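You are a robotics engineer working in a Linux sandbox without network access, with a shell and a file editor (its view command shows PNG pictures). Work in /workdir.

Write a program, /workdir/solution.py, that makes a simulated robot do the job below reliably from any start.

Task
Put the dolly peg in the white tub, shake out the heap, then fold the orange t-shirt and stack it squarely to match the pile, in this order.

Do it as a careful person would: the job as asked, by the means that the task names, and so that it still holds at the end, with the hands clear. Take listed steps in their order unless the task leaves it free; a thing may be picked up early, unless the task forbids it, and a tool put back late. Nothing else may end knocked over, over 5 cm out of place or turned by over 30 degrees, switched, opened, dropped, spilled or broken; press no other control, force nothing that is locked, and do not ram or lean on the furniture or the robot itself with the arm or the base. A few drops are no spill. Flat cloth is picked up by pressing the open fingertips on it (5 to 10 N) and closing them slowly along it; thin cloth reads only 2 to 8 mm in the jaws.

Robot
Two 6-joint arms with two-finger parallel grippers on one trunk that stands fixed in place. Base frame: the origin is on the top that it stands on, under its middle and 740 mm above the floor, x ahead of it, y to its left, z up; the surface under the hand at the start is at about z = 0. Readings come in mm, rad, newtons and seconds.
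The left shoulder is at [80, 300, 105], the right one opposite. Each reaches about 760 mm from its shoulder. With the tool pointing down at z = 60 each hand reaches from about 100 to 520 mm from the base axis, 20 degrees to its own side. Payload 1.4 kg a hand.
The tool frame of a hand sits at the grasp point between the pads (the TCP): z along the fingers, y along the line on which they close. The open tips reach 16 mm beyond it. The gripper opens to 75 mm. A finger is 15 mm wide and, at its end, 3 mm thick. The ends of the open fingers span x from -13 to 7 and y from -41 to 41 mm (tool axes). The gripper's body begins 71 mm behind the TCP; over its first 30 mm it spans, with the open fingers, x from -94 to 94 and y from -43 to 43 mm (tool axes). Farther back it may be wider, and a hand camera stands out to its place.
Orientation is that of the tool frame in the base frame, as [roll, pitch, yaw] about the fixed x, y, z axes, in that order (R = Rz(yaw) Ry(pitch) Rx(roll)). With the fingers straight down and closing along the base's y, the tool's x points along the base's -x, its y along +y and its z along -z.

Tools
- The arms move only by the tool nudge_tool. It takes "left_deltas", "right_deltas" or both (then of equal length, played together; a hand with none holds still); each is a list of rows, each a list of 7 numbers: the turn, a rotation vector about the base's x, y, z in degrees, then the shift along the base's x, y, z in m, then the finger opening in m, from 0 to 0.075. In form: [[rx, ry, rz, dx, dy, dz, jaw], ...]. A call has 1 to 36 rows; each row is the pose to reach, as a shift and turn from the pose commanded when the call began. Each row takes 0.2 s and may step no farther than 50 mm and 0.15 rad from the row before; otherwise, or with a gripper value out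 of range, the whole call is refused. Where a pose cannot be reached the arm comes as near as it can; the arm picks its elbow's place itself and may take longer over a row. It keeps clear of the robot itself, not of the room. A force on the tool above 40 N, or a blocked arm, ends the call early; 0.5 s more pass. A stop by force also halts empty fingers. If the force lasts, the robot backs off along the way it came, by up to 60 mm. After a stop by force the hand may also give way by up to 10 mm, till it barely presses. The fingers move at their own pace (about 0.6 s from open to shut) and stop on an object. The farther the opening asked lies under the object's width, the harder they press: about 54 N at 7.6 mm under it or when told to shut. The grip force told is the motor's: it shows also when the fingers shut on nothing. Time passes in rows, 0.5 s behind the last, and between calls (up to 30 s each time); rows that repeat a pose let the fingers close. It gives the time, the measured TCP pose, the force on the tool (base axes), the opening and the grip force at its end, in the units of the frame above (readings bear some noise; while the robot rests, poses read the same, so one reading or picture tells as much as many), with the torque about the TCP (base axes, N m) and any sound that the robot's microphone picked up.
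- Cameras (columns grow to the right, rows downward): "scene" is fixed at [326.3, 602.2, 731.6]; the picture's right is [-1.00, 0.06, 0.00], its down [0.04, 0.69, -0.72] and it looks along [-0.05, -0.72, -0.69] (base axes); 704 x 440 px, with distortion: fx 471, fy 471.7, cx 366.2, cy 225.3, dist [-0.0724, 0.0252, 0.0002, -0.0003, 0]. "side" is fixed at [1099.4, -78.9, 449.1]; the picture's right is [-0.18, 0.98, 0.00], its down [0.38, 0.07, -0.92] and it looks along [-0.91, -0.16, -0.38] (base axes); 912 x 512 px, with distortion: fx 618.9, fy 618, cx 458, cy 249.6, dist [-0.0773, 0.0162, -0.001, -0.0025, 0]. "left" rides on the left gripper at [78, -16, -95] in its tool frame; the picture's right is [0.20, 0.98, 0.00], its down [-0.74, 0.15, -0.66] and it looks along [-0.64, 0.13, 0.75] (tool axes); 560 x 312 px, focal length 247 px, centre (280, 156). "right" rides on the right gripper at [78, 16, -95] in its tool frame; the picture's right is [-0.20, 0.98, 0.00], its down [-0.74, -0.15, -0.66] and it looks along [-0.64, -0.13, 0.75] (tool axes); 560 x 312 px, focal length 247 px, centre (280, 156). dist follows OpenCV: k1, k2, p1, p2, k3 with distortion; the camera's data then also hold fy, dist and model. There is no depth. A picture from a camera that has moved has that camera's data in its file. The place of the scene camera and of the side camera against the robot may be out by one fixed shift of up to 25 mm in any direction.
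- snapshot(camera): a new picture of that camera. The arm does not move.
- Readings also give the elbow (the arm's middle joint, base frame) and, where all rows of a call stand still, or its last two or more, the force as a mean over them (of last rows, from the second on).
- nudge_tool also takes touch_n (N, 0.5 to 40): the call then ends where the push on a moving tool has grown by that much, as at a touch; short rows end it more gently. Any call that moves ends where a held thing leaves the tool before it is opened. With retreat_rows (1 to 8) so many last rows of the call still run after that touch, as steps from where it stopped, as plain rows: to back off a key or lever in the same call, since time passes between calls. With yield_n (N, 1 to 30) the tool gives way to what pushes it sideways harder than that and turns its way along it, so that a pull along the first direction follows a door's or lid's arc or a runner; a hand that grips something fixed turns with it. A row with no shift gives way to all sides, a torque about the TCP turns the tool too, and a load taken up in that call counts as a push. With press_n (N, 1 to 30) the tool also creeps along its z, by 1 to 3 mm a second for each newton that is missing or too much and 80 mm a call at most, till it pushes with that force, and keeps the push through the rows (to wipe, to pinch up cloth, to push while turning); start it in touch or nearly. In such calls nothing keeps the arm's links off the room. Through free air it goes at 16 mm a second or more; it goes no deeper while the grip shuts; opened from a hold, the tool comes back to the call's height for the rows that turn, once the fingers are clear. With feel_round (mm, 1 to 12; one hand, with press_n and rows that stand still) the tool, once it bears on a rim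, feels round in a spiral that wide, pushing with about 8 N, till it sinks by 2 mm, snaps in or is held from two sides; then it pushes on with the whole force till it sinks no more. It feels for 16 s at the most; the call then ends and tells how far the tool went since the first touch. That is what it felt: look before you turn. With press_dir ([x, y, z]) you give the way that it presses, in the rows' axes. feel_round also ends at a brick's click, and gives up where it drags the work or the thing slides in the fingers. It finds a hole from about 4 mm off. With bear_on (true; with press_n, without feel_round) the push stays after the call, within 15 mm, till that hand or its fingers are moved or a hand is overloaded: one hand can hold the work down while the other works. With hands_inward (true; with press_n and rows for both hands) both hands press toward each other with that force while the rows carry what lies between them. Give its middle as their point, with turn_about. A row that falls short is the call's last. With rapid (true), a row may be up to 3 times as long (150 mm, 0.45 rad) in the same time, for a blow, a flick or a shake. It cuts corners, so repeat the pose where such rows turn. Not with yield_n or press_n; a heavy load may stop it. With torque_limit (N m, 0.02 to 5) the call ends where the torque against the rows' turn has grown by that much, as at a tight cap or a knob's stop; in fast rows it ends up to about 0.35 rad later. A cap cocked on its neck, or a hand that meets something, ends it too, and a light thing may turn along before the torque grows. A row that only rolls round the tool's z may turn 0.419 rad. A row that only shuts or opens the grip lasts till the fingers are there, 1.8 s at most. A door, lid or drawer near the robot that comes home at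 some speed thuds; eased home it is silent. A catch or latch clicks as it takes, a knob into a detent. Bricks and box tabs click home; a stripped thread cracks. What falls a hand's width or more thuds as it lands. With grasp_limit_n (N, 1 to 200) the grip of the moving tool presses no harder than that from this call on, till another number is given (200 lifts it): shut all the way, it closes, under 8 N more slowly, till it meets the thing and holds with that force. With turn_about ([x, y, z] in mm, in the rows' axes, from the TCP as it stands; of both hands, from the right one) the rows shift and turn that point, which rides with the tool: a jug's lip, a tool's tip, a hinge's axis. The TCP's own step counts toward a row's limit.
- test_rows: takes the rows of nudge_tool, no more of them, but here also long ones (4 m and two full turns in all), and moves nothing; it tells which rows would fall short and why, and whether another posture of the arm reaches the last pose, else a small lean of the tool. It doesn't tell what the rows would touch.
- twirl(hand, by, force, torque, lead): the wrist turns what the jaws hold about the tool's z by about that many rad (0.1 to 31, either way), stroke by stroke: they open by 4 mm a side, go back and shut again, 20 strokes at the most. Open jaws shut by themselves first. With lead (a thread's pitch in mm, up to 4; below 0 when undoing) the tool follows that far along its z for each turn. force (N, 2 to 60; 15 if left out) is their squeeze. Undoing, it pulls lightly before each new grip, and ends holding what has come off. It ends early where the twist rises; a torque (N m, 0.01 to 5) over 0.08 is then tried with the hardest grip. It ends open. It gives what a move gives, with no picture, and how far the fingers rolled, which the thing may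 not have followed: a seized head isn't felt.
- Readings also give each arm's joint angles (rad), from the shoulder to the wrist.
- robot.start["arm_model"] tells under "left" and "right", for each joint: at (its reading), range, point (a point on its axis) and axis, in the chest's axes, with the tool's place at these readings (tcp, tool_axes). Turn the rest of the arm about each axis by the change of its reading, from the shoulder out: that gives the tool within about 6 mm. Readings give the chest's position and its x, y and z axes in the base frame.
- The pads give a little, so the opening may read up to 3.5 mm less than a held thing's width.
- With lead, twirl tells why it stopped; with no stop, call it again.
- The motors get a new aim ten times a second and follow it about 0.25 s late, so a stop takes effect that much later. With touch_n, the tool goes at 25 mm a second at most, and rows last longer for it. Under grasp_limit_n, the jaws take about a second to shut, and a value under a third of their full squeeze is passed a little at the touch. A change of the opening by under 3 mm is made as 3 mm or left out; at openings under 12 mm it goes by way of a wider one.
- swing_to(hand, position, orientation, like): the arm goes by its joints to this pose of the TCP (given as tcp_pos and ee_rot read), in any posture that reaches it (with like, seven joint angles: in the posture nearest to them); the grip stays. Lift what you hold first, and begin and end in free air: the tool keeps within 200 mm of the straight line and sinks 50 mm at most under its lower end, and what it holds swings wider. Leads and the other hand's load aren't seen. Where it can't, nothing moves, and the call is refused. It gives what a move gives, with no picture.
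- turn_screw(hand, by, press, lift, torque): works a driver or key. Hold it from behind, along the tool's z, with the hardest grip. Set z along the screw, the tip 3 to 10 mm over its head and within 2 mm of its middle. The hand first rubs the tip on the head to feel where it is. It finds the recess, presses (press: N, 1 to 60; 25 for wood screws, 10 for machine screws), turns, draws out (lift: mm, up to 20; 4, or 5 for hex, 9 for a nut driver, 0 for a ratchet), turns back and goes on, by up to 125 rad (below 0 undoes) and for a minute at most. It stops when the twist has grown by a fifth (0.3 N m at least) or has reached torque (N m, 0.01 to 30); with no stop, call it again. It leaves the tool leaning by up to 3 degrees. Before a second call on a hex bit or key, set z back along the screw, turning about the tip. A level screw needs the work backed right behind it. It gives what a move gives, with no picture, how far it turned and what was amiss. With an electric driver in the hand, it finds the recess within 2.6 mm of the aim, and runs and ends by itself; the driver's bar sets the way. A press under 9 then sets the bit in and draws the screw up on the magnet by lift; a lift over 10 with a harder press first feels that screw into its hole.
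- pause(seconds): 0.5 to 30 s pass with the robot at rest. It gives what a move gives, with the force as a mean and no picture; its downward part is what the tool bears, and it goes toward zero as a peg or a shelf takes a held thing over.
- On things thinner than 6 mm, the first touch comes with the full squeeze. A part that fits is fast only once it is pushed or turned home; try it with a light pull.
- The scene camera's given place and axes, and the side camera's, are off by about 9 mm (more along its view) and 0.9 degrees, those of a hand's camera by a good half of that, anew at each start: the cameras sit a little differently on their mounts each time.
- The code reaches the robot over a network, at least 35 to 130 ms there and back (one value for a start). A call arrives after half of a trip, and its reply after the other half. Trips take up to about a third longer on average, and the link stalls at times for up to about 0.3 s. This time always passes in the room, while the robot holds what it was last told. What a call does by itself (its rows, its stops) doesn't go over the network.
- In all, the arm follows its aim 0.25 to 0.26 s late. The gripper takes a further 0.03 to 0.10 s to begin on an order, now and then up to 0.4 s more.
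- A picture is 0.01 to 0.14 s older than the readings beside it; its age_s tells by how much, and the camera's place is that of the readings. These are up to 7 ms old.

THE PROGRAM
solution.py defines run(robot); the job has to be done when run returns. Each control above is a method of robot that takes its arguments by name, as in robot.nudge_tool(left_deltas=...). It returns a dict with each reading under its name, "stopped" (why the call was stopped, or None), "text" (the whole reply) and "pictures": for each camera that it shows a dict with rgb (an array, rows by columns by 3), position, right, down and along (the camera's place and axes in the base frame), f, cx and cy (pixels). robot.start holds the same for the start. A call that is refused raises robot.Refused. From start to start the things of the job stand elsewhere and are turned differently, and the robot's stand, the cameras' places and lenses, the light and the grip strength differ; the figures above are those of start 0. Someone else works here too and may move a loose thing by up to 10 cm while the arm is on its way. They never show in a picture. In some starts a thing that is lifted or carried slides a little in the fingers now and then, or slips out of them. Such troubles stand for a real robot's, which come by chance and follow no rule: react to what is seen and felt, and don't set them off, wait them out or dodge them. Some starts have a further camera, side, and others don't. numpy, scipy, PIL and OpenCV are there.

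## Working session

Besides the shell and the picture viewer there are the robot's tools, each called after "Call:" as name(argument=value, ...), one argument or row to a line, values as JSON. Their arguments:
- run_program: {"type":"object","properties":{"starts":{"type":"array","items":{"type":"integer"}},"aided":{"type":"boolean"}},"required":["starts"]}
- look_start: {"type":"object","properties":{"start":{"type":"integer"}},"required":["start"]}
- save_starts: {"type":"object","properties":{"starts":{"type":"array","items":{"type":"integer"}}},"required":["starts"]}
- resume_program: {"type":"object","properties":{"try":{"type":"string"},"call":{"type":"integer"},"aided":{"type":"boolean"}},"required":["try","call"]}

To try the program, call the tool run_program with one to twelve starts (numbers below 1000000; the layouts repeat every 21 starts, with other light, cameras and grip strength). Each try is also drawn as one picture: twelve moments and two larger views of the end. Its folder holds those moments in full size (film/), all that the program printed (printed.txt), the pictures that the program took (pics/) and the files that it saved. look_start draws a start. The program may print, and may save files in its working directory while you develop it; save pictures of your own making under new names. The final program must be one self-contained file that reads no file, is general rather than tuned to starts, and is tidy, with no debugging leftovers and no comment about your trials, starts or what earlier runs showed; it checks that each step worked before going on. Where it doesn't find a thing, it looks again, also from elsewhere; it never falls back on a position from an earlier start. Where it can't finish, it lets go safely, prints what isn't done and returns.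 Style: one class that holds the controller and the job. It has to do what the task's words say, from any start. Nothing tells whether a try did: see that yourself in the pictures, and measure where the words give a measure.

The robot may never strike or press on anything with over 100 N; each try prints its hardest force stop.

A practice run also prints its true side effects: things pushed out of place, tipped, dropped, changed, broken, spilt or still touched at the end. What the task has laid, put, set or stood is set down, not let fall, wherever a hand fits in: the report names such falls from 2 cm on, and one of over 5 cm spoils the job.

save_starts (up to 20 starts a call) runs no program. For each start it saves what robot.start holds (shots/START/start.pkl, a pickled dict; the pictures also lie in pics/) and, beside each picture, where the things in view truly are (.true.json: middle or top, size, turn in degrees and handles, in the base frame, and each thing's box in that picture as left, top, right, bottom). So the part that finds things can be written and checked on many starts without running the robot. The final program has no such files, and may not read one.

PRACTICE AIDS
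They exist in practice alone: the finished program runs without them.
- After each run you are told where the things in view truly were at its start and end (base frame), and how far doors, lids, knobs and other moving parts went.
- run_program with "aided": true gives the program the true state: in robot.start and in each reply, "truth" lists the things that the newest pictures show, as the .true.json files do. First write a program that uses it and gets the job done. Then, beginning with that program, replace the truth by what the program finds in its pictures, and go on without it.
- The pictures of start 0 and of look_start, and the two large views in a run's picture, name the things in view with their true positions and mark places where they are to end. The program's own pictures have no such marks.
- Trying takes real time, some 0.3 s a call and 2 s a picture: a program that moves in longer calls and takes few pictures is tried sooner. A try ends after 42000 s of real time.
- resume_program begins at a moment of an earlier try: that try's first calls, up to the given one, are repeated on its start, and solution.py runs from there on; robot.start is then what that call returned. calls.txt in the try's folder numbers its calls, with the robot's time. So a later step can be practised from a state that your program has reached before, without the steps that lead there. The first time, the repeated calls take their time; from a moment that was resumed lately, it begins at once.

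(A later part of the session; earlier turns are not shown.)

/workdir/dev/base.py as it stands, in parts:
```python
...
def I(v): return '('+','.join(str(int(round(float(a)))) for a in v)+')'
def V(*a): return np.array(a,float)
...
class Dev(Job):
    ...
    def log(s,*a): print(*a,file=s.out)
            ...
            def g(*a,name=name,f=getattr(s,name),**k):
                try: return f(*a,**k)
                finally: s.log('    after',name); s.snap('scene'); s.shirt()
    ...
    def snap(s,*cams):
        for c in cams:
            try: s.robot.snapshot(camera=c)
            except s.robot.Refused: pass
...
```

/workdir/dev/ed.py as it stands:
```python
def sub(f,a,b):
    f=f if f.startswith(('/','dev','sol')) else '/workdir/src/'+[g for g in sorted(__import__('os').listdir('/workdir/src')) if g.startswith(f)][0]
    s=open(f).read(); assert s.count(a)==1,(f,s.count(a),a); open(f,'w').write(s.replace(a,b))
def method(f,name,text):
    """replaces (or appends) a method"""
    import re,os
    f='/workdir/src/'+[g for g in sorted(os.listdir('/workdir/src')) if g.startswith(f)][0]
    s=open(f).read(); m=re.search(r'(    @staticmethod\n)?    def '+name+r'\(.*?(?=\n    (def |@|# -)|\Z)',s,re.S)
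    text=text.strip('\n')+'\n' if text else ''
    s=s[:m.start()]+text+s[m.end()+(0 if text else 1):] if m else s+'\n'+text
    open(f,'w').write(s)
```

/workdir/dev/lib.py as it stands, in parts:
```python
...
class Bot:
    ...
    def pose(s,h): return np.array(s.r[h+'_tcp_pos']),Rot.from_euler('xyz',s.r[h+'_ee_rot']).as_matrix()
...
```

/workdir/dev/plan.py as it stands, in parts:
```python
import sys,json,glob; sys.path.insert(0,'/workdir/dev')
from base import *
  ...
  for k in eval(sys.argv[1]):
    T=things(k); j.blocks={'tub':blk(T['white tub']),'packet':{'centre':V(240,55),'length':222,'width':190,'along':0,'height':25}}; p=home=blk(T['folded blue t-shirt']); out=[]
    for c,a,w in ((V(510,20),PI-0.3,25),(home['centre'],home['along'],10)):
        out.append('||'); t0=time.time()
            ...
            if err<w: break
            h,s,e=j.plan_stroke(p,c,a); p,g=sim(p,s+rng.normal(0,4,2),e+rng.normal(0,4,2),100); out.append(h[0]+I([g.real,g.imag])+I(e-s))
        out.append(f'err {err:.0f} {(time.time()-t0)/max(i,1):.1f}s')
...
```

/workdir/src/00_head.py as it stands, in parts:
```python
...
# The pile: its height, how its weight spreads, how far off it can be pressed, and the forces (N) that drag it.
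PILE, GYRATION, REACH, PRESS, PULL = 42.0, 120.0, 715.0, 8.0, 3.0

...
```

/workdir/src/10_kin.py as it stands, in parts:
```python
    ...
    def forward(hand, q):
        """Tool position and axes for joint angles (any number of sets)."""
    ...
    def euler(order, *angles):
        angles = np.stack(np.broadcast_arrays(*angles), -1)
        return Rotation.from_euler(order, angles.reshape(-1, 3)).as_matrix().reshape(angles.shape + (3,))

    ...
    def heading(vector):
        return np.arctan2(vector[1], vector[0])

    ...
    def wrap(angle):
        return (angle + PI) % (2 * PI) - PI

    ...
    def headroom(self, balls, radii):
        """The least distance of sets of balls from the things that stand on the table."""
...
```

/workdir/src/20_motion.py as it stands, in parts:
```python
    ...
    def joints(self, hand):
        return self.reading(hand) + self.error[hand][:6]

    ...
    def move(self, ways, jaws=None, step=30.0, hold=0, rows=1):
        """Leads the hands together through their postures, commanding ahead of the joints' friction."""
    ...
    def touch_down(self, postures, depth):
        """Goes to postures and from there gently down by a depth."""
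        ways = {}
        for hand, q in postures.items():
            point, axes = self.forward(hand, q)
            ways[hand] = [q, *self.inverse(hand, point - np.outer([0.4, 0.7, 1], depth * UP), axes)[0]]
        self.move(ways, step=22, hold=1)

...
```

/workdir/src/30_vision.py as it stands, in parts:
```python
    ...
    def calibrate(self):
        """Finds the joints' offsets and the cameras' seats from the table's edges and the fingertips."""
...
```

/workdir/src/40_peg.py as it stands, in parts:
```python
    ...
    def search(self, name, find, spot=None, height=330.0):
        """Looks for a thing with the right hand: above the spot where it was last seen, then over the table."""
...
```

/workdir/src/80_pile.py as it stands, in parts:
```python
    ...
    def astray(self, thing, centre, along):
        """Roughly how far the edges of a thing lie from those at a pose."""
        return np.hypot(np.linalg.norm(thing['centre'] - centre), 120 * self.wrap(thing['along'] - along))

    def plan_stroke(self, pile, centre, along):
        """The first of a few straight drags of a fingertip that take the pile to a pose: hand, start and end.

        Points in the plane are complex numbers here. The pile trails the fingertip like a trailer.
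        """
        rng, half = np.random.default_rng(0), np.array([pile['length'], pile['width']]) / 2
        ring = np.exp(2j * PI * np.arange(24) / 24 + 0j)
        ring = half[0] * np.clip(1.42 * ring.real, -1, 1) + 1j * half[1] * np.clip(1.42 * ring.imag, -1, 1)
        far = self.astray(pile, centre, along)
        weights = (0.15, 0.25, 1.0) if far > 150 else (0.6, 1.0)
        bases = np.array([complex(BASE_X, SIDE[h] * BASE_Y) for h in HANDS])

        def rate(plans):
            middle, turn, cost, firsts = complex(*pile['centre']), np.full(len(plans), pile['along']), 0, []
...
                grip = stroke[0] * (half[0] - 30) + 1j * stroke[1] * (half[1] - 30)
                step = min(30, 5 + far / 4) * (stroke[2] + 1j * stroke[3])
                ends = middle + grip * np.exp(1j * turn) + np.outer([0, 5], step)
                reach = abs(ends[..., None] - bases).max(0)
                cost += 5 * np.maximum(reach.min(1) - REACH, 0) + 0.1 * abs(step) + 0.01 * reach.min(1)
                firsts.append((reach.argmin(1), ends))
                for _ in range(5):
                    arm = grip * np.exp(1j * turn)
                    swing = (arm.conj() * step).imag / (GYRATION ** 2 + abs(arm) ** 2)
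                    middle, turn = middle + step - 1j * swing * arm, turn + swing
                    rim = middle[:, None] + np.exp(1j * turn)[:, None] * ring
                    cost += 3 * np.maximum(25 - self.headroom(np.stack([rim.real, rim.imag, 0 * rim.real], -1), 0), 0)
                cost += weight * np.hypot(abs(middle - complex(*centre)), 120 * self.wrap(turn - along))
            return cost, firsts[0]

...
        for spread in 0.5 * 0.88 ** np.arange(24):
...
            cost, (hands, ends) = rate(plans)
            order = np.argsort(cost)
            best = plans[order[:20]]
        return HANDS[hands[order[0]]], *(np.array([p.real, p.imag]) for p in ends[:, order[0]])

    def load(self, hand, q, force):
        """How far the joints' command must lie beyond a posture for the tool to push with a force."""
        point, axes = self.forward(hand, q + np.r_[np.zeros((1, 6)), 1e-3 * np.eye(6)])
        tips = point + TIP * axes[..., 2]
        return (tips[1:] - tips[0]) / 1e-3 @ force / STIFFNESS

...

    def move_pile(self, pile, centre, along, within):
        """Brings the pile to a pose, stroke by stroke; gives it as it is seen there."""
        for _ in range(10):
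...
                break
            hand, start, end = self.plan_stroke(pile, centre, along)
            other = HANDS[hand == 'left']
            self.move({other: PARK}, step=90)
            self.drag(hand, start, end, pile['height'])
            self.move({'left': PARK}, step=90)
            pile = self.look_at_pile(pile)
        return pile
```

Call:
run_program(
  starts=[0,5,9,2,10,7],
  aided=true,
)

```text
start 0: the program ran to its end; ended at 103 s after 93 calls; force stops 1, the hardest at 49 N; side effects: project table is still touched; picture: runs/030_start0/film.png
truly, at the start (base frame, mm): dolly peg middle [442.0, -236.0, 9.0], turned -20.0 degrees; dolly tub top [552.0, -265.0, 4.0], turned -1.0 degrees; orange t-shirt middle [254.0, -203.0, 32.0], its own corners (two of the hem, then the upper outer ends) [[250.0, -124.0, 1.0], [259.0, -196.0, 1.0], [156.0, -252.0, 1.0], [331.0, -148.0, 1.0]], the middle of its top edge [232.0, -287.0, 5.0], 21% lying open; white tub middle [552.0, -265.0, 23.0], turned -1.0 degrees; folded blue t-shirt middle [807.0, -180.0, 31.0], turned -5.0 degrees; folded white t-shirt middle [819.0, -182.0, 10.0], turned -7.0 degrees
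truly, at the end (base frame, mm): dolly peg middle [442.0, -236.0, 9.0], turned -20.0 degrees; orange t-shirt middle [254.0, -203.0, 32.0], its own corners (two of the hem, then the upper outer ends) [[250.0, -124.0, 1.0], [259.0, -196.0, 1.0], [156.0, -252.0, 1.0], [331.0, -148.0, 1.0]], the middle of its top edge [232.0, -287.0, 5.0], 21% lying open; folded blue t-shirt middle [802.0, -178.0, 31.0], turned -8.0 degrees; folded white t-shirt middle [821.0, -177.0, 10.0], turned -8.0 degrees; white tub middle [552.0, -265.0, 23.0], turned -1.0 degrees

start 5: the program ran to its end; ended at 104 s after 92 calls; force stops 0; side effects: none; picture: runs/030_start5/film.png
truly, at the start (base frame, mm): dolly peg middle [454.0, -317.0, 9.0], turned 17.0 degrees; dolly tub top [552.0, -258.0, 4.0], turned -1.0 degrees; orange t-shirt middle [254.0, -203.0, 32.0], its own corners (two of the hem, then the upper outer ends) [[250.0, -124.0, 1.0], [259.0, -196.0, 1.0], [156.0, -252.0, 1.0], [331.0, -148.0, 1.0]], the middle of its top edge [232.0, -287.0, 5.0], 21% lying open; white tub middle [552.0, -258.0, 23.0], turned -1.0 degrees; folded blue t-shirt middle [797.0, -202.0, 31.0], turned -3.0 degrees; folded white t-shirt middle [808.0, -204.0, 10.0], turned -6.0 degrees
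truly, at the end (base frame, mm): dolly peg middle [454.0, -317.0, 9.0], turned 17.0 degrees; dolly tub top [552.0, -258.0, 4.0], turned -1.0 degrees; orange t-shirt middle [254.0, -203.0, 32.0], its own corners (two of the hem, then the upper outer ends) [[250.0, -124.0, 1.0], [259.0, -196.0, 1.0], [156.0, -252.0, 1.0], [331.0, -148.0, 1.0]], the middle of its top edge [232.0, -287.0, 5.0], 21% lying open; folded blue t-shirt middle [773.0, -230.0, 31.0], turned -19.0 degrees; folded white t-shirt middle [819.0, -207.0, 10.0], turned -9.0 degrees; white tub middle [552.0, -258.0, 23.0], turned -1.0 degrees

start 9: the program ran to its end; ended at 103 s after 93 calls; force stops 1, the hardest at 74 N; side effects: project table is still touched; picture: runs/030_start9/film.png
truly, at the start (base frame, mm): dolly peg middle [439.0, -282.0, 9.0], turned 26.0 degrees; dolly tub top [551.0, -314.0, 4.0], turned -8.0 degrees; orange t-shirt middle [236.0, -197.0, 32.0], its own corners (two of the hem, then the upper outer ends) [[240.0, -276.0, 1.0], [231.0, -204.0, 1.0], [334.0, -148.0, 1.0], [159.0, -252.0, 1.0]], the middle of its top edge [258.0, -113.0, 5.0], 21% lying open; white tub middle [551.0, -314.0, 23.0], turned -8.0 degrees; fretwork board middle [527.0, 228.0, -190.0], turned 180.0 degrees; folded blue t-shirt middle [774.0, -156.0, 31.0], turned -19.0 degrees; folded white t-shirt middle [779.0, -161.0, 10.0], turned -22.0 degrees
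truly, at the end (base frame, mm): dolly peg middle [439.0, -282.0, 9.0], turned 26.0 degrees; orange t-shirt middle [236.0, -197.0, 32.0], its own corners (two of the hem, then the upper outer ends) [[240.0, -276.0, 1.0], [231.0, -204.0, 1.0], [334.0, -148.0, 1.0], [159.0, -252.0, 1.0]], the middle of its top edge [258.0, -113.0, 5.0], 21% lying open; folded blue t-shirt middle [773.0, -178.0, 31.0], turned -24.0 degrees; folded white t-shirt middle [774.0, -182.0, 10.0], turned -26.0 degrees; white tub middle [551.0, -314.0, 23.0], turned -8.0 degrees; fretwork board middle [527.0, 228.0, -190.0], turned 180.0 degrees

start 2: the program ran to its end; ended at 159 s after 148 calls; force stops 0; side effects: none; picture: runs/030_start2/film.png
truly, at the start (base frame, mm): dolly peg middle [447.0, -257.0, 9.0], turned -1.0 degrees; dolly tub top [536.0, -271.0, 4.0], turned 1.0 degrees; orange t-shirt middle [254.0, -203.0, 32.0], its own corners (two of the hem, then the upper outer ends) [[250.0, -124.0, 1.0], [259.0, -196.0, 1.0], [156.0, -252.0, 1.0], [331.0, -148.0, 1.0]], the middle of its top edge [232.0, -287.0, 5.0], 21% lying open; white tub middle [536.0, -271.0, 23.0], turned 1.0 degrees; folded blue t-shirt middle [763.0, -242.0, 31.0], turned 20.0 degrees; folded white t-shirt middle [769.0, -239.0, 10.0], turned 17.0 degrees
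truly, at the end (base frame, mm): dolly peg middle [447.0, -257.0, 9.0], turned -1.0 degrees; dolly tub top [536.0, -271.0, 4.0], turned 1.0 degrees; orange t-shirt middle [254.0, -203.0, 32.0], its own corners (two of the hem, then the upper outer ends) [[250.0, -124.0, 1.0], [259.0, -196.0, 1.0], [156.0, -252.0, 1.0], [331.0, -148.0, 1.0]], the middle of its top edge [232.0, -287.0, 5.0], 21% lying open; folded blue t-shirt middle [771.0, -263.0, 31.0], turned 25.0 degrees; folded white t-shirt middle [786.0, -260.0, 10.0], turned 23.0 degrees; white tub middle [536.0, -271.0, 23.0], turned 1.0 degrees

start 10: the program ran to its end; ended at 164 s after 149 calls; force stops 0; side effects: none; picture: runs/030_start10/film.png
truly, at the start (base frame, mm): dolly peg middle [438.0, -308.0, 9.0], turned 5.0 degrees; dolly tub top [544.0, -263.0, 4.0], turned 9.0 degrees; orange t-shirt middle [254.0, -203.0, 32.0], its own corners (two of the hem, then the upper outer ends) [[250.0, -124.0, 1.0], [259.0, -196.0, 1.0], [156.0, -252.0, 1.0], [331.0, -148.0, 1.0]], the middle of its top edge [232.0, -287.0, 5.0], 21% lying open; white tub middle [544.0, -263.0, 23.0], turned 9.0 degrees; folded blue t-shirt middle [730.0, -194.0, 31.0], turned 8.0 degrees; folded white t-shirt middle [733.0, -192.0, 10.0], turned 5.0 degrees
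truly, at the end (base frame, mm): dolly peg middle [438.0, -308.0, 9.0], turned 5.0 degrees; dolly tub top [528.0, -269.0, 4.0], turned 8.0 degrees; orange t-shirt middle [254.0, -203.0, 32.0], its own corners (two of the hem, then the upper outer ends) [[250.0, -124.0, 1.0], [259.0, -196.0, 1.0], [156.0, -252.0, 1.0], [331.0, -148.0, 1.0]], the middle of its top edge [232.0, -287.0, 5.0], 21% lying open; folded blue t-shirt middle [728.0, -188.0, 31.0], turned 4.0 degrees; folded white t-shirt middle [735.0, -170.0, 10.0], turned 3.0 degrees; white tub middle [528.0, -269.0, 23.0], turned 8.0 degrees

start 7: the program ran to its end; ended at 177 s after 149 calls; force stops 0; side effects: none; picture: runs/030_start7/film.png
truly, at the start (base frame, mm): dolly peg middle [435.0, -298.0, 9.0], turned -18.0 degrees; dolly tub top [536.0, -287.0, 4.0], turned 0.0 degrees; orange t-shirt middle [254.0, -203.0, 32.0], its own corners (two of the hem, then the upper outer ends) [[250.0, -124.0, 1.0], [259.0, -196.0, 1.0], [156.0, -252.0, 1.0], [331.0, -148.0, 1.0]], the middle of its top edge [232.0, -287.0, 5.0], 21% lying open; white tub middle [536.0, -287.0, 23.0], turned 0.0 degrees; folded blue t-shirt middle [745.0, -189.0, 31.0], turned 17.0 degrees; folded white t-shirt middle [749.0, -187.0, 10.0], turned 14.0 degrees
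truly, at the end (base frame, mm): dolly peg middle [435.0, -298.0, 9.0], turned -18.0 degrees; dolly tub top [536.0, -287.0, 4.0], turned 0.0 degrees; orange t-shirt middle [254.0, -203.0, 32.0], its own corners (two of the hem, then the upper outer ends) [[250.0, -124.0, 1.0], [259.0, -196.0, 1.0], [156.0, -252.0, 1.0], [331.0, -148.0, 1.0]], the middle of its top edge [232.0, -287.0, 5.0], 21% lying open; folded blue t-shirt middle [768.0, -230.0, 31.0], turned 21.0 degrees; folded white t-shirt middle [778.0, -227.0, 10.0], turned 18.0 degrees; white tub middle [536.0, -287.0, 23.0], turned 0.0 degrees
```

```bash
cd /workdir; for k in 0 5 9 2 10 7; do echo == $k; grep -E "RES|stopped" runs/030_start$k/log.txt | grep -v "^\[" | cut -c4-150; done
```

```text
== 0
 N 9 p 29 roll 90 dep 50 r 723 tip 43 Fz 8 blue 0/0 whit 0/0
 N 9 p 30 roll 90 dep 50 r 714 tip 57 Fz 8 blue 5/-1 whit 5/-1
 N 9 p 28 roll 60 dep 50 r 726 tip 60 Fz 9 blue 0/0 whit 0/0
 N 9 p 30 roll 60 dep 50 r 716 tip 58 Fz 8 blue 0/0 whit 0/0
 N 9 p 29 roll 112 dep 50 r 724 tip 52 Fz 8 blue 1/0 whit 0/0
 N 9 p 30 roll 112 dep 50 r 718 tip 62 Fz 8 blue 0/0 whit 0/0
 N 14 p 30 roll 60 dep 50 r 726 tip 83 Fz 14 blue 0/0 whit 0/0
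  > stopped in row 7 (right hand): the force on the tool passed its limit at 49 N (the readings are from after the stop); the commanded pose is now
 Mishap('a move was cut short')
== 5
 N 9 p 28 roll 90 dep 50 r 709 tip 53 Fz 9 blue 7/2 whit 0/0
 N 9 p 30 roll 90 dep 50 r 701 tip 57 Fz 10 blue 3/-1 whit 2/0
 N 9 p 28 roll 60 dep 50 r 706 tip 64 Fz 9 blue 0/0 whit 0/0
 N 9 p 30 roll 60 dep 50 r 702 tip 65 Fz 8 blue 0/0 whit 0/0
 N 9 p 28 roll 112 dep 50 r 705 tip 64 Fz 8 blue 0/0 whit 0/0
 N 9 p 30 roll 112 dep 50 r 701 tip 63 Fz 10 blue 0/0 whit 0/0
 N 14 p 29 roll 60 dep 50 r 705 tip 85 Fz 13 blue 0/0 whit 0/0
  > stopped in row 8 (right hand): the arm was blocked (hand on something outside); the commanded pose is now the measured one
 Mishap('a move was cut short')
== 9
 N 9 p 29 roll 90 dep 50 r 709 tip 26 Fz 7 blue 14/2 whit 13/2
 N 9 p 30 roll 90 dep 50 r 681 tip 30 Fz 8 blue 20/-2 whit 20/-2
 N 9 p 29 roll 60 dep 50 r 709 tip 48 Fz 9 blue 0/0 whit 0/0
 N 9 p 30 roll 60 dep 50 r 691 tip 50 Fz 7 blue 3/0 whit 0/0
 N 9 p 31 roll 112 dep 50 r 711 tip 25 Fz 9 blue 26/-2 whit 25/-2
 N 9 p 31 roll 112 dep 50 r 677 tip 50 Fz 8 blue 2/-1 whit 2/-1
 N 14 p 30 roll 60 dep 50 r 699 tip 63 Fz 14 blue 0/0 whit 0/0
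  > stopped in row 7 (right hand): the force on the tool passed its limit at 74 N (the readings are from after the stop); the commanded pose is now
 Mishap('a move was cut short')
== 2
 N 9 p 52 roll 90 dep 60 r 666 tip 32 Fz 7 blue 25/0 whit 26/0
 N 9 p 52 roll 90 dep 60 r 681 tip 24 Fz 8 blue 19/0 whit 18/1
 N 9 p 31 roll 90 dep 60 r 666 tip 60 Fz 8 blue 2/1 whit 3/0
 N 9 p 31 roll 90 dep 60 r 674 tip 65 Fz 9 blue 0/0 whit 0/0
 N 9 p 31 roll 60 dep 60 r 667 tip 63 Fz 7 blue 0/0 whit 0/0
 N 9 p 31 roll 60 dep 60 r 675 tip 67 Fz 9 blue 0/0 whit 0/0
 N 9 p 31 roll 112 dep 60 r 667 tip 59 Fz 9 blue 0/0 whit 0/0
 N 9 p 31 roll 112 dep 60 r 674 tip 59 Fz 7 blue 0/0 whit 0/0
 N 9 p 52 roll 90 dep 30 r 636 tip 26 Fz 8 blue 20/0 whit 20/0
 N 9 p 50 roll 90 dep 30 r 650 tip 25 Fz 10 blue 18/0 whit 19/0
 N 5 p 51 roll 90 dep 60 r 669 tip 22 Fz 3 blue 19/1 whit 18/1
 N 5 p 50 roll 90 dep 60 r 682 tip 19 Fz 5 blue 16/0 whit 15/-1
 N 5 p 31 roll 60 dep 60 r 668 tip 28 Fz 5 blue 15/4 whit 15/4
 N 5 p 30 roll 60 dep 60 r 684 tip 49 Fz 4 blue 3/-1 whit 2/0
== 10
 N 9 p 51 roll 90 dep 60 r 647 tip 27 Fz 10 blue 22/0 whit 4/0
 N 9 p 51 roll 90 dep 60 r 646 tip 27 Fz 9 blue 21/-1 whit 21/0
 N 9 p 31 roll 90 dep 60 r 648 tip 51 Fz 9 blue 0/0 whit 0/0
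 N 9 p 32 roll 90 dep 60 r 646 tip 59 Fz 8 blue 0/0 whit 0/0
 N 9 p 31 roll 60 dep 60 r 648 tip 56 Fz 9 blue 0/0 whit 0/0
 N 9 p 32 roll 60 dep 60 r 645 tip 62 Fz 9 blue 0/0 whit 0/0
 N 9 p 33 roll 112 dep 60 r 651 tip 61 Fz 8 blue 0/0 whit 0/0
 N 9 p 32 roll 112 dep 60 r 645 tip 60 Fz 9 blue 0/0 whit 0/0
 N 9 p 51 roll 90 dep 30 r 617 tip 25 Fz 8 blue 21/1 whit 21/0
 N 9 p 52 roll 90 dep 30 r 615 tip 26 Fz 9 blue 18/-1 whit 18/-1
 N 5 p 51 roll 90 dep 60 r 646 tip 27 Fz 6 blue 23/2 whit 4/1
 N 5 p 52 roll 90 dep 60 r 647 tip 32 Fz 6 blue 25/-3 whit 7/-2
 N 5 p 30 roll 60 dep 60 r 647 tip 25 Fz 4 blue 7/2 whit 7/2
 N 5 p 31 roll 60 dep 60 r 647 tip 28 Fz 5 blue 14/-4 whit 12/-3
== 7
 N 9 p 51 roll 90 dep 60 r 659 tip 28 Fz 7 blue 25/0 whit 24/-1
 N 9 p 50 roll 90 dep 60 r 666 tip 8 Fz 9 blue 1/0 whit 0/0
 N 9 p 33 roll 90 dep 60 r 664 tip 30 Fz 8 blue 20/1 whit 20/1
 N 9 p 32 roll 90 dep 60 r 670 tip 27 Fz 6 blue 17/-2 whit 16/-1
 N 9 p 33 roll 60 dep 60 r 665 tip 56 Fz 8 blue 0/0 whit 0/0
 N 9 p 32 roll 60 dep 60 r 668 tip 66 Fz 9 blue 0/0 whit 0/0
 N 9 p 32 roll 112 dep 60 r 663 tip 64 Fz 8 blue 0/0 whit 0/0
 N 9 p 32 roll 112 dep 60 r 667 tip 60 Fz 8 blue 0/0 whit 0/0
 N 9 p 53 roll 90 dep 30 r 634 tip 32 Fz 6 blue 24/3 whit 24/2
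 N 9 p 51 roll 90 dep 30 r 641 tip 19 Fz 9 blue 15/-1 whit 14/-1
 N 5 p 51 roll 90 dep 60 r 664 tip 25 Fz 4 blue 20/3 whit 20/2
 N 5 p 49 roll 90 dep 60 r 675 tip 15 Fz 7 blue 11/-1 whit 10/0
 N 5 p 32 roll 60 dep 60 r 671 tip 29 Fz 4 blue 16/5 whit 16/5
 N 5 p 31 roll 60 dep 60 r 682 tip 22 Fz 3 blue 13/-2 whit 13/-3
```

```bash
cd /workdir; python3 - <<'E'
import sys; sys.path.insert(0,'/workdir/dev')
from ed import *
sub('00',"42.0, 120.0, 715.0, 8.0, 3.0","42.0, 120.0, 712.0, 6.0, 2.5")
method('80','plan_stroke','''
    def plan_stroke(self, pile, centre, along):
        """Start and end of the first of a few straight drags with the right hand that take the pile to a pose.

        Points in the plane are complex numbers here. The pile trails the fingertip like a trailer.
        """
        rng, half = np.random.default_rng(0), np.array([pile['length'], pile['width']]) / 2
        ring = np.exp(2j * PI * np.arange(24) / 24)
        ring = half[0] * np.clip(1.42 * ring.real, -1, 1) + 1j * half[1] * np.clip(1.42 * ring.imag, -1, 1)
        far = self.astray(pile, centre, along)
        weights = (0.15, 0.2, 0.25, 1.0) if far > 150 else (0.6, 1.0)

        def rate(plans):
            middle, turn, cost, strokes = complex(*pile['centre']), np.full(len(plans), pile['along']), 0, []
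            for stroke, weight in zip(plans.transpose(1, 2, 0), weights):
                grip = stroke[0] * (half[0] - 42) + 1j * stroke[1] * (half[1] - 36)
                step = min(22, 5 + far / 4) * (stroke[2] + 1j * stroke[3])
                strokes.append(middle + grip * np.exp(1j * turn) + np.outer([0, 5], step))
                reach = abs(strokes[-1] - complex(BASE_X, -BASE_Y)).max(0)
                cost += 5 * np.maximum(reach - REACH, 0) + np.maximum(reach - REACH + 50, 0) * (0.2 + abs(step) / 60)
                cost += 0.1 * abs(step) + 3 * abs(stroke[:2]).max(0) ** 4
                for _ in range(5):
                    arm = grip * np.exp(1j * turn)
                    swing = (arm.conj() * step).imag / (GYRATION ** 2 + abs(arm) ** 2)
                    middle, turn = middle + step - 1j * swing * arm, turn + swing
                    rim = middle[:, None] + np.exp(1j * turn)[:, None] * ring
                    cost += 3 * np.maximum(28 - self.headroom(np.stack([rim.real, rim.imag, 0 * rim.real], -1), 0), 0)
                cost += weight * np.hypot(abs(middle - complex(*centre)), 120 * self.wrap(turn - along))
            return cost, strokes[0]

        best = rng.uniform(-1, 1, (400, len(weights), 4))
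        for spread in 0.5 * 0.9 ** np.arange(30):
            plans = np.r_[best, best[rng.integers(len(best), size=400)] + rng.normal(0, spread, (400, *best[0].shape))].clip(-1, 1)
            cost, ends = rate(plans)
            best = plans[np.argsort(cost)[:20]]
        return [np.array([p.real, p.imag]) for p in ends[:, cost.argmin()]]
''')
method('80','drag','''
    def drag(self, start, end, height):
        """Presses the right hand's shut fingertips on top of the pile and draws it along; they hold only if steep."""
        def posture(point, z):
            outward = self.heading(point - [BASE_X, -BASE_Y])
            return self.posture('right', np.append(point, z), self.euler('ZYZ', outward, PI / 2 + 1.1, 1.9), ahead=TIP)

        self.move({'right': [posture(start, height + z) for z in (100, 40)]}, {'right': 0.0}, step=90, hold=1)
        self.touch_down({'right': posture(start, height + 16)}, 22.0)
        point, axes = self.forward('right', self.joints('right'))
        height = point[2] + TIP * axes[2, 2] - 1
        pull = np.append(PULL * (end - start) / np.linalg.norm(end - start), -PRESS)
        way = [posture(p, height) for p in np.linspace(start, end, 2 + int(np.linalg.norm(end - start) / 50))]
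        pressed = [way[0] + self.load('right', way[0], -PRESS * UP)] + [q + self.load('right', q, pull) for q in way]
        self.move({'right': pressed}, step=14, hold=1)
        self.move({'right': [way[-1], posture(end, height + 40), posture(end, height + 100)]}, step=45)
''')
method('80','move_pile','''
    def move_pile(self, pile, centre, along, within):
        """Brings the pile to a pose, stroke by stroke; gives it as it is seen there."""
        self.move({'left': PARK}, step=90)
        for _ in range(12):
            if self.astray(pile, centre, along) < within:
                break
            self.drag(*self.plan_stroke(pile, centre, along), pile['height'])
            pile = self.look_at_pile(pile)
        return pile
''')
sub('dev/plan.py',"h,s,e=j.plan_stroke(p,c,a);","h='';s,e=j.plan_stroke(p,c,a);")
sub('dev/plan.py',"h[0]+I([g.real,g.imag])","f'{np.hypot(s[0]-60,s[1]+300):.0f}'+I([g.real,g.imag])")
sub('dev/plan.py',"V(510,20),PI-0.3","V(510,25),PI-0.2")
sub('dev/plan.py',"V(240,55)","V(235,10)")
E
python3 dev/plan.py '(0,2,3,5,9,10,13,16,20)'
cat > solution.py <<'E'
import sys; sys.path.insert(0,'/workdir/dev')
from base import *
class D(Dev):
    def tell(j,p=None):
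        T={}
        for cam in (None,'side','scene','left'):
            if len(T)<2:
                if cam: j.snap(cam)
                T={**{t['name'][7:11]:t for t in j.truth if t['name'].startswith('folded')},**T}
        txt=' '.join(f"{k}{I(t['centre'][:2])}{t['yaw']:.0f}" for k,t in sorted(T.items()))
        if p and 'blue' in T: txt+=f" seen {I(p['centre']-T['blue']['centre'][:2])} {np.degrees(j.wrap(p['along']-PI/2-np.radians(T['blue']['yaw']))):.0f} size {p['length']:.0f} {p['width']:.0f}"
        j.log('PILE',txt)
        if len(T)==2 and np.linalg.norm(V(*T['blue']['centre'][:2])-T['whit']['centre'][:2])>45: raise RuntimeError('parted')
    def look_at_pile(j,p):
        p=Job.look_at_pile(j,p); j.tell(p); return p
    def drag(j,s,e,z):
        j.log('DRAG',I(s),I(e-s),round(np.hypot(s[0]-60,s[1]+300))); Job.drag(j,s,e,z)
def run(robot):
    j=D(robot); j.calibrate()
    try:
        j.move({'left':PARK},step=90); j.search('tub',j.find_tub)
        home=p=j.search('pile',j.find_pile,(760,-200)); j.tell(p)
        p=j.move_pile(p,V(510,25),PI-0.2,25); j.log('PILE OUT')
        p=j.move_pile(p,home['centre'],home['along'],10)
    except Exception as e: print(repr(e)); j.snap('scene')
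E
```

```text
0 (807,-180) -5 || 712(44,57)(-71,110) 695(61,45)(-104,91) 654(74,46)(-109,-61) 638(-46,-53)(-38,110) 597(69,-33)(-29,-57) err 11 0.9s || 553(70,-57)(110,32) 646(7,-14)(89,-110) 678(27,-28)(54,-104) 610(81,57)(79,12) 688(56,61)(23,8) err 5 0.9s
2 (763,-242) 20 || 697(70,-2)(-96,110) 663(49,-27)(-99,108) 662(12,-63)(-110,69) err 17 1.0s || 632(-44,-44)(90,-107) 605(66,-29)(110,-92) 623(72,4)(89,-97) err 10 0.9s
3 (812,-163) 30 || 709(70,36)(-109,45) 669(70,-7)(-110,110) 659(71,-36)(-110,-19) 638(-54,-38)(-38,32) err 7 0.8s || 604(-9,-60)(110,-57) 579(62,-11)(81,17) 639(59,2)(82,-106) 626(72,47)(84,-35) err 7 1.0s
5 (797,-202) -3 || 712(68,50)(-39,110) 712(76,48)(-107,110) 659(67,53)(-102,-67) 652(-43,-64)(-59,110) 560(59,-11)(-12,-39) err 7 0.9s || 604(-13,-52)(110,-73) 597(64,-21)(110,-28) 667(41,-23)(70,-110) 608(72,62)(80,-18) 683(74,60)(25,-2) 689(-76,60)(-15,4) err 2 0.8s
9 (774,-156) -19 || 712(62,65)(-107,82) 661(65,45)(-110,-21) 648(49,-51)(-110,67) 635(-65,-51)(-22,84) 586(6,-6)(-11,-31) err 5 0.9s || 620(-42,-58)(110,-110) 593(54,-20)(110,-63) 593(73,61)(110,-26) 664(-72,59)(-57,38) 650(2,59)(39,-17) err 9 0.8s
10 (730,-194) 8 || 705(65,-25)(-84,110) 661(47,-20)(-108,61) 662(-37,-55)(-71,79) 576(-11,23)(-11,-29) err 6 0.8s || 621(-56,-43)(107,-100) 607(70,-32)(103,-55) 646(69,-6)(84,-89) err 5 0.9s
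13 (734,-267) 7 || 705(-63,-19)(1,110) 682(71,-13)(-68,109) 663(43,-13)(-110,110) 561(75,50)(-47,-101) 577(-52,13)(-7,33) err 6 0.9s || 607(-30,-36)(110,-96) 549(69,42)(49,61) 683(12,-15)(48,-110) 667(64,2)(64,-110) 662(-70,43)(-30,-27) 616(-64,54)(19,-7) err 5 0.9s
16 (765,-226) -3 || 709(59,12)(-71,110) 698(53,-12)(-110,101) 638(71,-3)(-110,-42) 612(-58,-37)(-32,80) err 14 1.0s || 622(-46,-50)(110,-110) 613(69,-40)(110,-100) 580(71,42)(110,-31) 661(-69,43)(-23,-18) 634(45,59)(29,0) err 7 0.8s
20 (800,-194) 35 || 708(75,16)(-106,85) 669(70,-24)(-110,103) 659(62,-56)(-110,14) 577(23,-11)(-29,-6) err 3 0.8s || 601(-14,-50)(110,-61) 604(71,-18)(110,-62) 635(71,22)(88,-108) 651(76,62)(11,1) 661(71,60)(3,-6) 660(68,61)(3,-1) 661(76,57)(2,-3) 666(67,60)(-6,4) err 12 0.8s
```

Call:
run_program(
  starts=[0,3,5,9,13,20],
  aided=true,
)

```text
start 0: the program ran to its end; ended at 192 s after 156 calls; force stops 0; side effects: tee pile was pushed out of place; tee pile was pushed out of place; picture: runs/031_start0/film.png
truly, at the start (base frame, mm): dolly peg middle [442.0, -236.0, 9.0], turned -20.0 degrees; dolly tub top [552.0, -265.0, 4.0], turned -1.0 degrees; orange t-shirt middle [254.0, -203.0, 32.0], its own corners (two of the hem, then the upper outer ends) [[250.0, -124.0, 1.0], [259.0, -196.0, 1.0], [156.0, -252.0, 1.0], [331.0, -148.0, 1.0]], the middle of its top edge [232.0, -287.0, 5.0], 21% lying open; white tub middle [552.0, -265.0, 23.0], turned -1.0 degrees; folded blue t-shirt middle [807.0, -180.0, 31.0], turned -5.0 degrees; folded white t-shirt middle [819.0, -182.0, 10.0], turned -7.0 degrees
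truly, at the end (base frame, mm): dolly peg middle [442.0, -236.0, 9.0], turned -20.0 degrees; dolly tub top [552.0, -265.0, 4.0], turned -1.0 degrees; orange t-shirt middle [254.0, -203.0, 32.0], its own corners (two of the hem, then the upper outer ends) [[250.0, -124.0, 1.0], [259.0, -196.0, 1.0], [156.0, -252.0, 1.0], [331.0, -148.0, 1.0]], the middle of its top edge [232.0, -287.0, 5.0], 21% lying open; white tub middle [552.0, -265.0, 23.0], turned -1.0 degrees; folded white t-shirt middle [729.0, -88.0, 10.0], turned 46.0 degrees; folded blue t-shirt middle [767.0, -155.0, 31.0], turned 42.0 degrees
RuntimeError('parted')

start 3: the program ran to its end; ended at 169 s after 119 calls; force stops 0; side effects: tee pile was pushed out of place; picture: runs/031_start3/film.png
truly, at the start (base frame, mm): dolly peg middle [444.0, -224.0, 9.0], turned 10.0 degrees; dolly tub top [545.0, -240.0, 4.0], turned -1.0 degrees; orange t-shirt middle [254.0, -203.0, 32.0], its own corners (two of the hem, then the upper outer ends) [[250.0, -124.0, 1.0], [259.0, -196.0, 1.0], [156.0, -252.0, 1.0], [331.0, -148.0, 1.0]], the middle of its top edge [232.0, -287.0, 5.0], 21% lying open; white tub middle [545.0, -240.0, 23.0], turned -1.0 degrees; folded blue t-shirt middle [812.0, -163.0, 31.0], turned 30.0 degrees
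truly, at the end (base frame, mm): dolly peg middle [444.0, -224.0, 9.0], turned 10.0 degrees; dolly tub top [545.0, -240.0, 4.0], turned -1.0 degrees; orange t-shirt middle [254.0, -203.0, 32.0], its own corners (two of the hem, then the upper outer ends) [[250.0, -124.0, 1.0], [259.0, -196.0, 1.0], [156.0, -252.0, 1.0], [331.0, -148.0, 1.0]], the middle of its top edge [232.0, -287.0, 5.0], 21% lying open; white tub middle [545.0, -240.0, 23.0], turned -1.0 degrees; folded white t-shirt middle [712.0, -138.0, 10.0], turned 16.0 degrees; folded blue t-shirt middle [809.0, -166.0, 31.0], turned 27.0 degrees
RuntimeError('parted')

start 5: the program ran to its end; ended at 300 s after 226 calls; force stops 0; side effects: none; picture: runs/031_start5/film.png
truly, at the start (base frame, mm): dolly peg middle [454.0, -317.0, 9.0], turned 17.0 degrees; dolly tub top [552.0, -258.0, 4.0], turned -1.0 degrees; orange t-shirt middle [254.0, -203.0, 32.0], its own corners (two of the hem, then the upper outer ends) [[250.0, -124.0, 1.0], [259.0, -196.0, 1.0], [156.0, -252.0, 1.0], [331.0, -148.0, 1.0]], the middle of its top edge [232.0, -287.0, 5.0], 21% lying open; white tub middle [552.0, -258.0, 23.0], turned -1.0 degrees; folded blue t-shirt middle [797.0, -202.0, 31.0], turned -3.0 degrees; folded white t-shirt middle [808.0, -204.0, 10.0], turned -6.0 degrees
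truly, at the end (base frame, mm): dolly peg middle [454.0, -317.0, 9.0], turned 17.0 degrees; dolly tub top [552.0, -258.0, 4.0], turned -1.0 degrees; orange t-shirt middle [254.0, -203.0, 32.0], its own corners (two of the hem, then the upper outer ends) [[250.0, -124.0, 1.0], [259.0, -196.0, 1.0], [156.0, -252.0, 1.0], [331.0, -148.0, 1.0]], the middle of its top edge [232.0, -287.0, 5.0], 21% lying open; white tub middle [552.0, -258.0, 23.0], turned -1.0 degrees; folded blue t-shirt middle [793.0, -208.0, 31.0], turned -8.0 degrees; folded white t-shirt middle [813.0, -210.0, 10.0], turned -11.0 degrees

start 9: the program ran to its end; ended at 175 s after 124 calls; force stops 0; side effects: tee pile was pushed out of place; picture: runs/031_start9/film.png
truly, at the start (base frame, mm): dolly peg middle [439.0, -282.0, 9.0], turned 26.0 degrees; dolly tub top [551.0, -314.0, 4.0], turned -8.0 degrees; orange t-shirt middle [236.0, -197.0, 32.0], its own corners (two of the hem, then the upper outer ends) [[240.0, -276.0, 1.0], [231.0, -204.0, 1.0], [334.0, -148.0, 1.0], [159.0, -252.0, 1.0]], the middle of its top edge [258.0, -113.0, 5.0], 21% lying open; white tub middle [551.0, -314.0, 23.0], turned -8.0 degrees; fretwork board middle [527.0, 228.0, -190.0], turned 180.0 degrees; folded blue t-shirt middle [774.0, -156.0, 31.0], turned -19.0 degrees; folded white t-shirt middle [779.0, -161.0, 10.0], turned -22.0 degrees
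truly, at the end (base frame, mm): dolly peg middle [439.0, -282.0, 9.0], turned 26.0 degrees; dolly tub top [551.0, -314.0, 4.0], turned -8.0 degrees; orange t-shirt middle [236.0, -197.0, 32.0], its own corners (two of the hem, then the upper outer ends) [[240.0, -276.0, 1.0], [231.0, -204.0, 1.0], [334.0, -148.0, 1.0], [159.0, -252.0, 1.0]], the middle of its top edge [258.0, -113.0, 5.0], 21% lying open; folded white t-shirt middle [737.0, -116.0, 10.0], turned -2.0 degrees; folded blue t-shirt middle [767.0, -160.0, 31.0], turned -14.0 degrees; white tub middle [551.0, -314.0, 23.0], turned -8.0 degrees
RuntimeError('parted')

start 13: the program ran to its end; ended at 195 s after 139 calls; force stops 0; side effects: none; picture: runs/031_start13/film.png
truly, at the start (base frame, mm): dolly peg middle [452.0, -244.0, 9.0], turned 11.0 degrees; dolly tub top [550.0, -255.0, 4.0], turned 4.0 degrees; orange t-shirt middle [254.0, -203.0, 32.0], its own corners (two of the hem, then the upper outer ends) [[250.0, -124.0, 1.0], [259.0, -196.0, 1.0], [156.0, -252.0, 1.0], [331.0, -148.0, 1.0]], the middle of its top edge [232.0, -287.0, 5.0], 21% lying open; white tub middle [550.0, -255.0, 23.0], turned 4.0 degrees; folded blue t-shirt middle [734.0, -267.0, 31.0], turned 7.0 degrees; folded white t-shirt middle [738.0, -265.0, 10.0], turned 4.0 degrees
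truly, at the end (base frame, mm): dolly peg middle [452.0, -244.0, 9.0], turned 11.0 degrees; dolly tub top [550.0, -255.0, 4.0], turned 4.0 degrees; orange t-shirt middle [254.0, -203.0, 32.0], its own corners (two of the hem, then the upper outer ends) [[250.0, -124.0, 1.0], [259.0, -196.0, 1.0], [156.0, -252.0, 1.0], [331.0, -148.0, 1.0]], the middle of its top edge [232.0, -287.0, 5.0], 21% lying open; white tub middle [550.0, -255.0, 23.0], turned 4.0 degrees; folded blue t-shirt middle [735.0, -267.0, 31.0], turned 5.0 degrees; folded white t-shirt middle [742.0, -267.0, 10.0], turned 3.0 degrees

start 20: the program ran to its end; ended at 153 s after 113 calls; force stops 0; side effects: none; picture: runs/031_start20/film.png
truly, at the start (base frame, mm): dolly peg middle [435.0, -228.0, 9.0], turned -7.0 degrees; dolly tub top [549.0, -244.0, 4.0], turned 3.0 degrees; orange t-shirt middle [254.0, -203.0, 32.0], its own corners (two of the hem, then the upper outer ends) [[250.0, -124.0, 1.0], [259.0, -196.0, 1.0], [156.0, -252.0, 1.0], [331.0, -148.0, 1.0]], the middle of its top edge [232.0, -287.0, 5.0], 21% lying open; white tub middle [549.0, -244.0, 23.0], turned 3.0 degrees; folded blue t-shirt middle [800.0, -194.0, 31.0], turned 35.0 degrees; folded white t-shirt middle [811.0, -192.0, 10.0], turned 33.0 degrees
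truly, at the end (base frame, mm): dolly peg middle [435.0, -228.0, 9.0], turned -7.0 degrees; dolly tub top [549.0, -244.0, 4.0], turned 3.0 degrees; orange t-shirt middle [254.0, -203.0, 32.0], its own corners (two of the hem, then the upper outer ends) [[250.0, -124.0, 1.0], [259.0, -196.0, 1.0], [156.0, -252.0, 1.0], [331.0, -148.0, 1.0]], the middle of its top edge [232.0, -287.0, 5.0], 21% lying open; white tub middle [549.0, -244.0, 23.0], turned 3.0 degrees; folded blue t-shirt middle [797.0, -195.0, 31.0], turned 34.0 degrees; folded white t-shirt middle [807.0, -190.0, 10.0], turned 32.0 degrees
```

```bash
cd /workdir; for k in 0 3 5 9 13 20; do echo == $k; grep -E "PILE|DRAG|stopped" runs/031_start$k/log.txt | grep -v "^\[" | cut -c5-130 | sed 's/size.*//' | paste -sd' ' | sed 's/ \+(\([0-9]\{3\},\)/\n(\1/g'; done
```

```text
== 0
 blue(807,-180)-5 whit(819,-182)-7 seen (7,11) 3
(758,-160) (-56,106) 712  blue(757,-98)-16 whit(765,-103)-19 seen (4,9) 2
(719,-33) (-110,110) 711
(606,72) (-110,-68) 661  blue(555,-13)18 whit(562,-10)16 seen (-2,7) 1
(592,54) (-110,110) 639  blue(486,83)46 whit(498,87)43 seen (-2,4) 4
(396,94) (34,-110) 518  blue(509,18)77 whit(513,31)74 seen (-2,5) 1   OUT
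(476,87)
(110,-4) 568  blue(592,10)58 whit(600,14)56 seen (-1,11) 2
(572,74)
(110,-89) 634  blue(681,-86)42 whit(673,-48)43 seen (0,9) 1
(647,-21) (94,-73) 650  blue(767,-155)42 whit(729,-88)46 seen (1,15) 1 
== 3
 blue(812,-163)30 whit(823,-161)28 seen (12,8) 2
(747,-123) (-103,70) 709  blue(703,-110)17 whit(707,-109)14 seen (10,7) 1
(680,-184) (32,16) 631  blue(717,-92)24 whit(709,-107)15 seen (12,8) 3
(705,-19) (-110,96) 704  blue(627,15)44 whit(634,-3)35 seen (6,4) 4
(600,84) (-110,-8) 663  blue(540,30)71 whit(552,13)62 seen (7,7) 1
(528,74) (-42,-14) 599  blue(508,15)82 whit(522,7)72 seen (4,6) 1   OUT
(501,72)
(110,-34) 577  blue(587,-27)54 whit(597,-45)45 seen (20,8) 1
(520,-16) (71,105) 541  blue(652,45)28 whit(651,28)18 seen (10,2) 3
(663,-12) (16,-72) 668  blue(666,-29)30 whit(666,-44)20 seen (8,12) 3
(642,27) (55,-88) 668  blue(713,-124)25 whit(709,-138)15 seen (10,10) 1
(653,-99) (97,-49) 626  blue(809,-166)27 whit(712,-138)16 seen (12,12) 0 
== 5
 blue(797,-202)-3 whit(808,-204)-6 seen (8,6) 1
(760,-181) (-32,110) 710  blue(765,-111)-13 whit(776,-116)-16 seen (8,2) 2
(726,-51) (-110,110) 711
(614,60) (-110,-35) 661  blue(566,-13)14 whit(571,-10)11 seen (4,6) 1
(610,57) (-110,87) 656  blue(502,57)38 whit(516,61)35 seen (3,3) 2
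(420,77) (10,-110) 521  blue(509,-8)70 whit(516,-1)66 seen (3,2) -0
(583,14) (-6,42) 610  blue(507,22)79 whit(511,37)76 seen (2,-2) 0   OUT
(541,64)
(109,-61) 603  blue(606,-33)58 whit(615,-28)55 seen (3,4) 1
(565,25)
(104,15) 600  blue(681,-33)33 whit(694,-28)30 seen (5,7) 2
(679,27) (58,-110) 700  blue(725,-147)23 whit(736,-142)19 seen (6,9) 3
(700,-80) (52,-54) 676  blue(771,-203)20 whit(779,-198)16 seen (8,7) 2
(701,-153) (23,21) 658  blue(784,-197)10 whit(789,-193)7 seen (8,7) 3
(751,-269) (-30,2) 692  blue(766,-205)0 whit(779,-204)-3 seen (8,7) 1
(716,-173) (32,4) 668  blue(791,-210)-8 whit(810,-212)-11 seen (9,6) 2
(738,-266) (5,4) 679  blue(792,-210)-8 whit(811,-211)-11 seen (11,3) 2
(740,-270) (2,6) 680  blue(792,-209)-8 whit(811,-211)-11 seen (8,3) 1
(735,-267) (6,5) 676  blue(792,-209)-8 whit(812,-211)-11 seen (7,4) 2
(734,-266) (6,4) 675  blue(793,-208)-8 whit(813,-210)-11 seen (8,2) 2
(736,-267) (4,5) 677  blue(793,-208)-8 whit(813,-210)-11 seen (9,4) 2 
== 9
 blue(774,-156)-19 whit(779,-161)-22 seen (4,-8) 1
(737,-111) (-110,60) 703  blue(683,-99)-9 whit(697,-102)-12 seen (1,-4) -3
(661,-35) (-110,24) 657  blue(604,-64)13 whit(608,-61)10 seen (3,-7) -0
(647,-11) (-110,103) 654  blue(532,22)37 whit(544,25)34 seen (2,-4) 2
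(531,104) (-109,-16) 621  blue(469,15)63 whit(477,18)61 seen (4,-3) 0
(510,-68) (60,26) 506  blue(497,17)85 whit(500,32)82 seen (4,-2) -1   OUT
(559,67)
(110,-110) 620  blue(590,-55)53 whit(600,-52)50 seen (2,-3) -0
(553,-1)
(110,-26) 576  blue(690,-85)42 whit(701,-82)39 seen (3,1) 1
(694,-168) (-110,51) 648  blue(625,-50)16 whit(630,-48)14 seen (3,-4) 1
(564,-3)
(110,-46) 585  blue(726,-114)1 whit(735,-115)-1 seen (4,-2) 1
(674,-47) (64,-36) 664  blue(767,-160)-14 whit(737,-116)-2 seen (3,-6) 1 
== 13
 blue(734,-267)7 whit(738,-265)4 seen (-4,-13) -1
(740,-345) (28,110) 681  blue(746,-163)19 whit(750,-161)16 seen (-2,-10) 1
(743,-101) (-98,108) 712  blue(671,-58)34 whit(682,-57)31 seen (-3,-14) 3
(659,-15) (-110,101) 663  blue(583,37)46 whit(594,38)43 seen (-4,-13) 3
(558,107) (-110,-24) 643  blue(512,25)70 whit(520,30)68 seen (-1,-8) -1   OUT
(557,48)
(106,-61) 607  blue(619,-31)51 whit(629,-30)49 seen (-3,-9) -1
(585,19)
(105,-43) 614  blue(706,-79)31 whit(718,-79)30 seen (-1,-10) 1
(714,-60) (42,-110) 697  blue(746,-183)21 whit(755,-181)19 seen (-2,-10) 1
(743,-131) (26,-106) 703  blue(765,-290)14 whit(768,-288)12 seen (-3,-9) 1
(720,-355) (-36,29) 663  blue(742,-274)4 whit(749,-273)2 seen (-3,-15) -2
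(720,-252) (-7,9) 662  blue(735,-267)5 whit(742,-267)3 seen (-4,-14) -1 
== 20
 blue(800,-194)35 whit(811,-192)33 seen (-8,-9) 1
(753,-148) (-110,107) 709  blue(703,-93)45 whit(714,-91)42 seen (-7,-12) 1
(680,-59) (-110,105) 665  blue(610,9)49 whit(620,10)46 seen (-6,-7) 2
(589,79) (-110,0) 650  blue(537,15)68 whit(545,18)65 seen (-4,-5) 0
(614,37) (-31,33) 649  blue(516,30)74 whit(524,38)71 seen (-5,-6) 1   OUT
(553,50)
(109,-76) 605  blue(622,-37)58 whit(632,-35)55 seen (-7,-5) -0
(585,17) (71,-16) 613  blue(680,-52)47 whit(691,-51)44 seen (-6,-6) 0
(686,-32) (67,-105) 681  blue(745,-144)35 whit(754,-140)33 seen (-8,-6) 1
(691,-104) (54,-54) 661  blue(797,-195)34 whit(807,-190)32 seen (-7,-8) 1 
```

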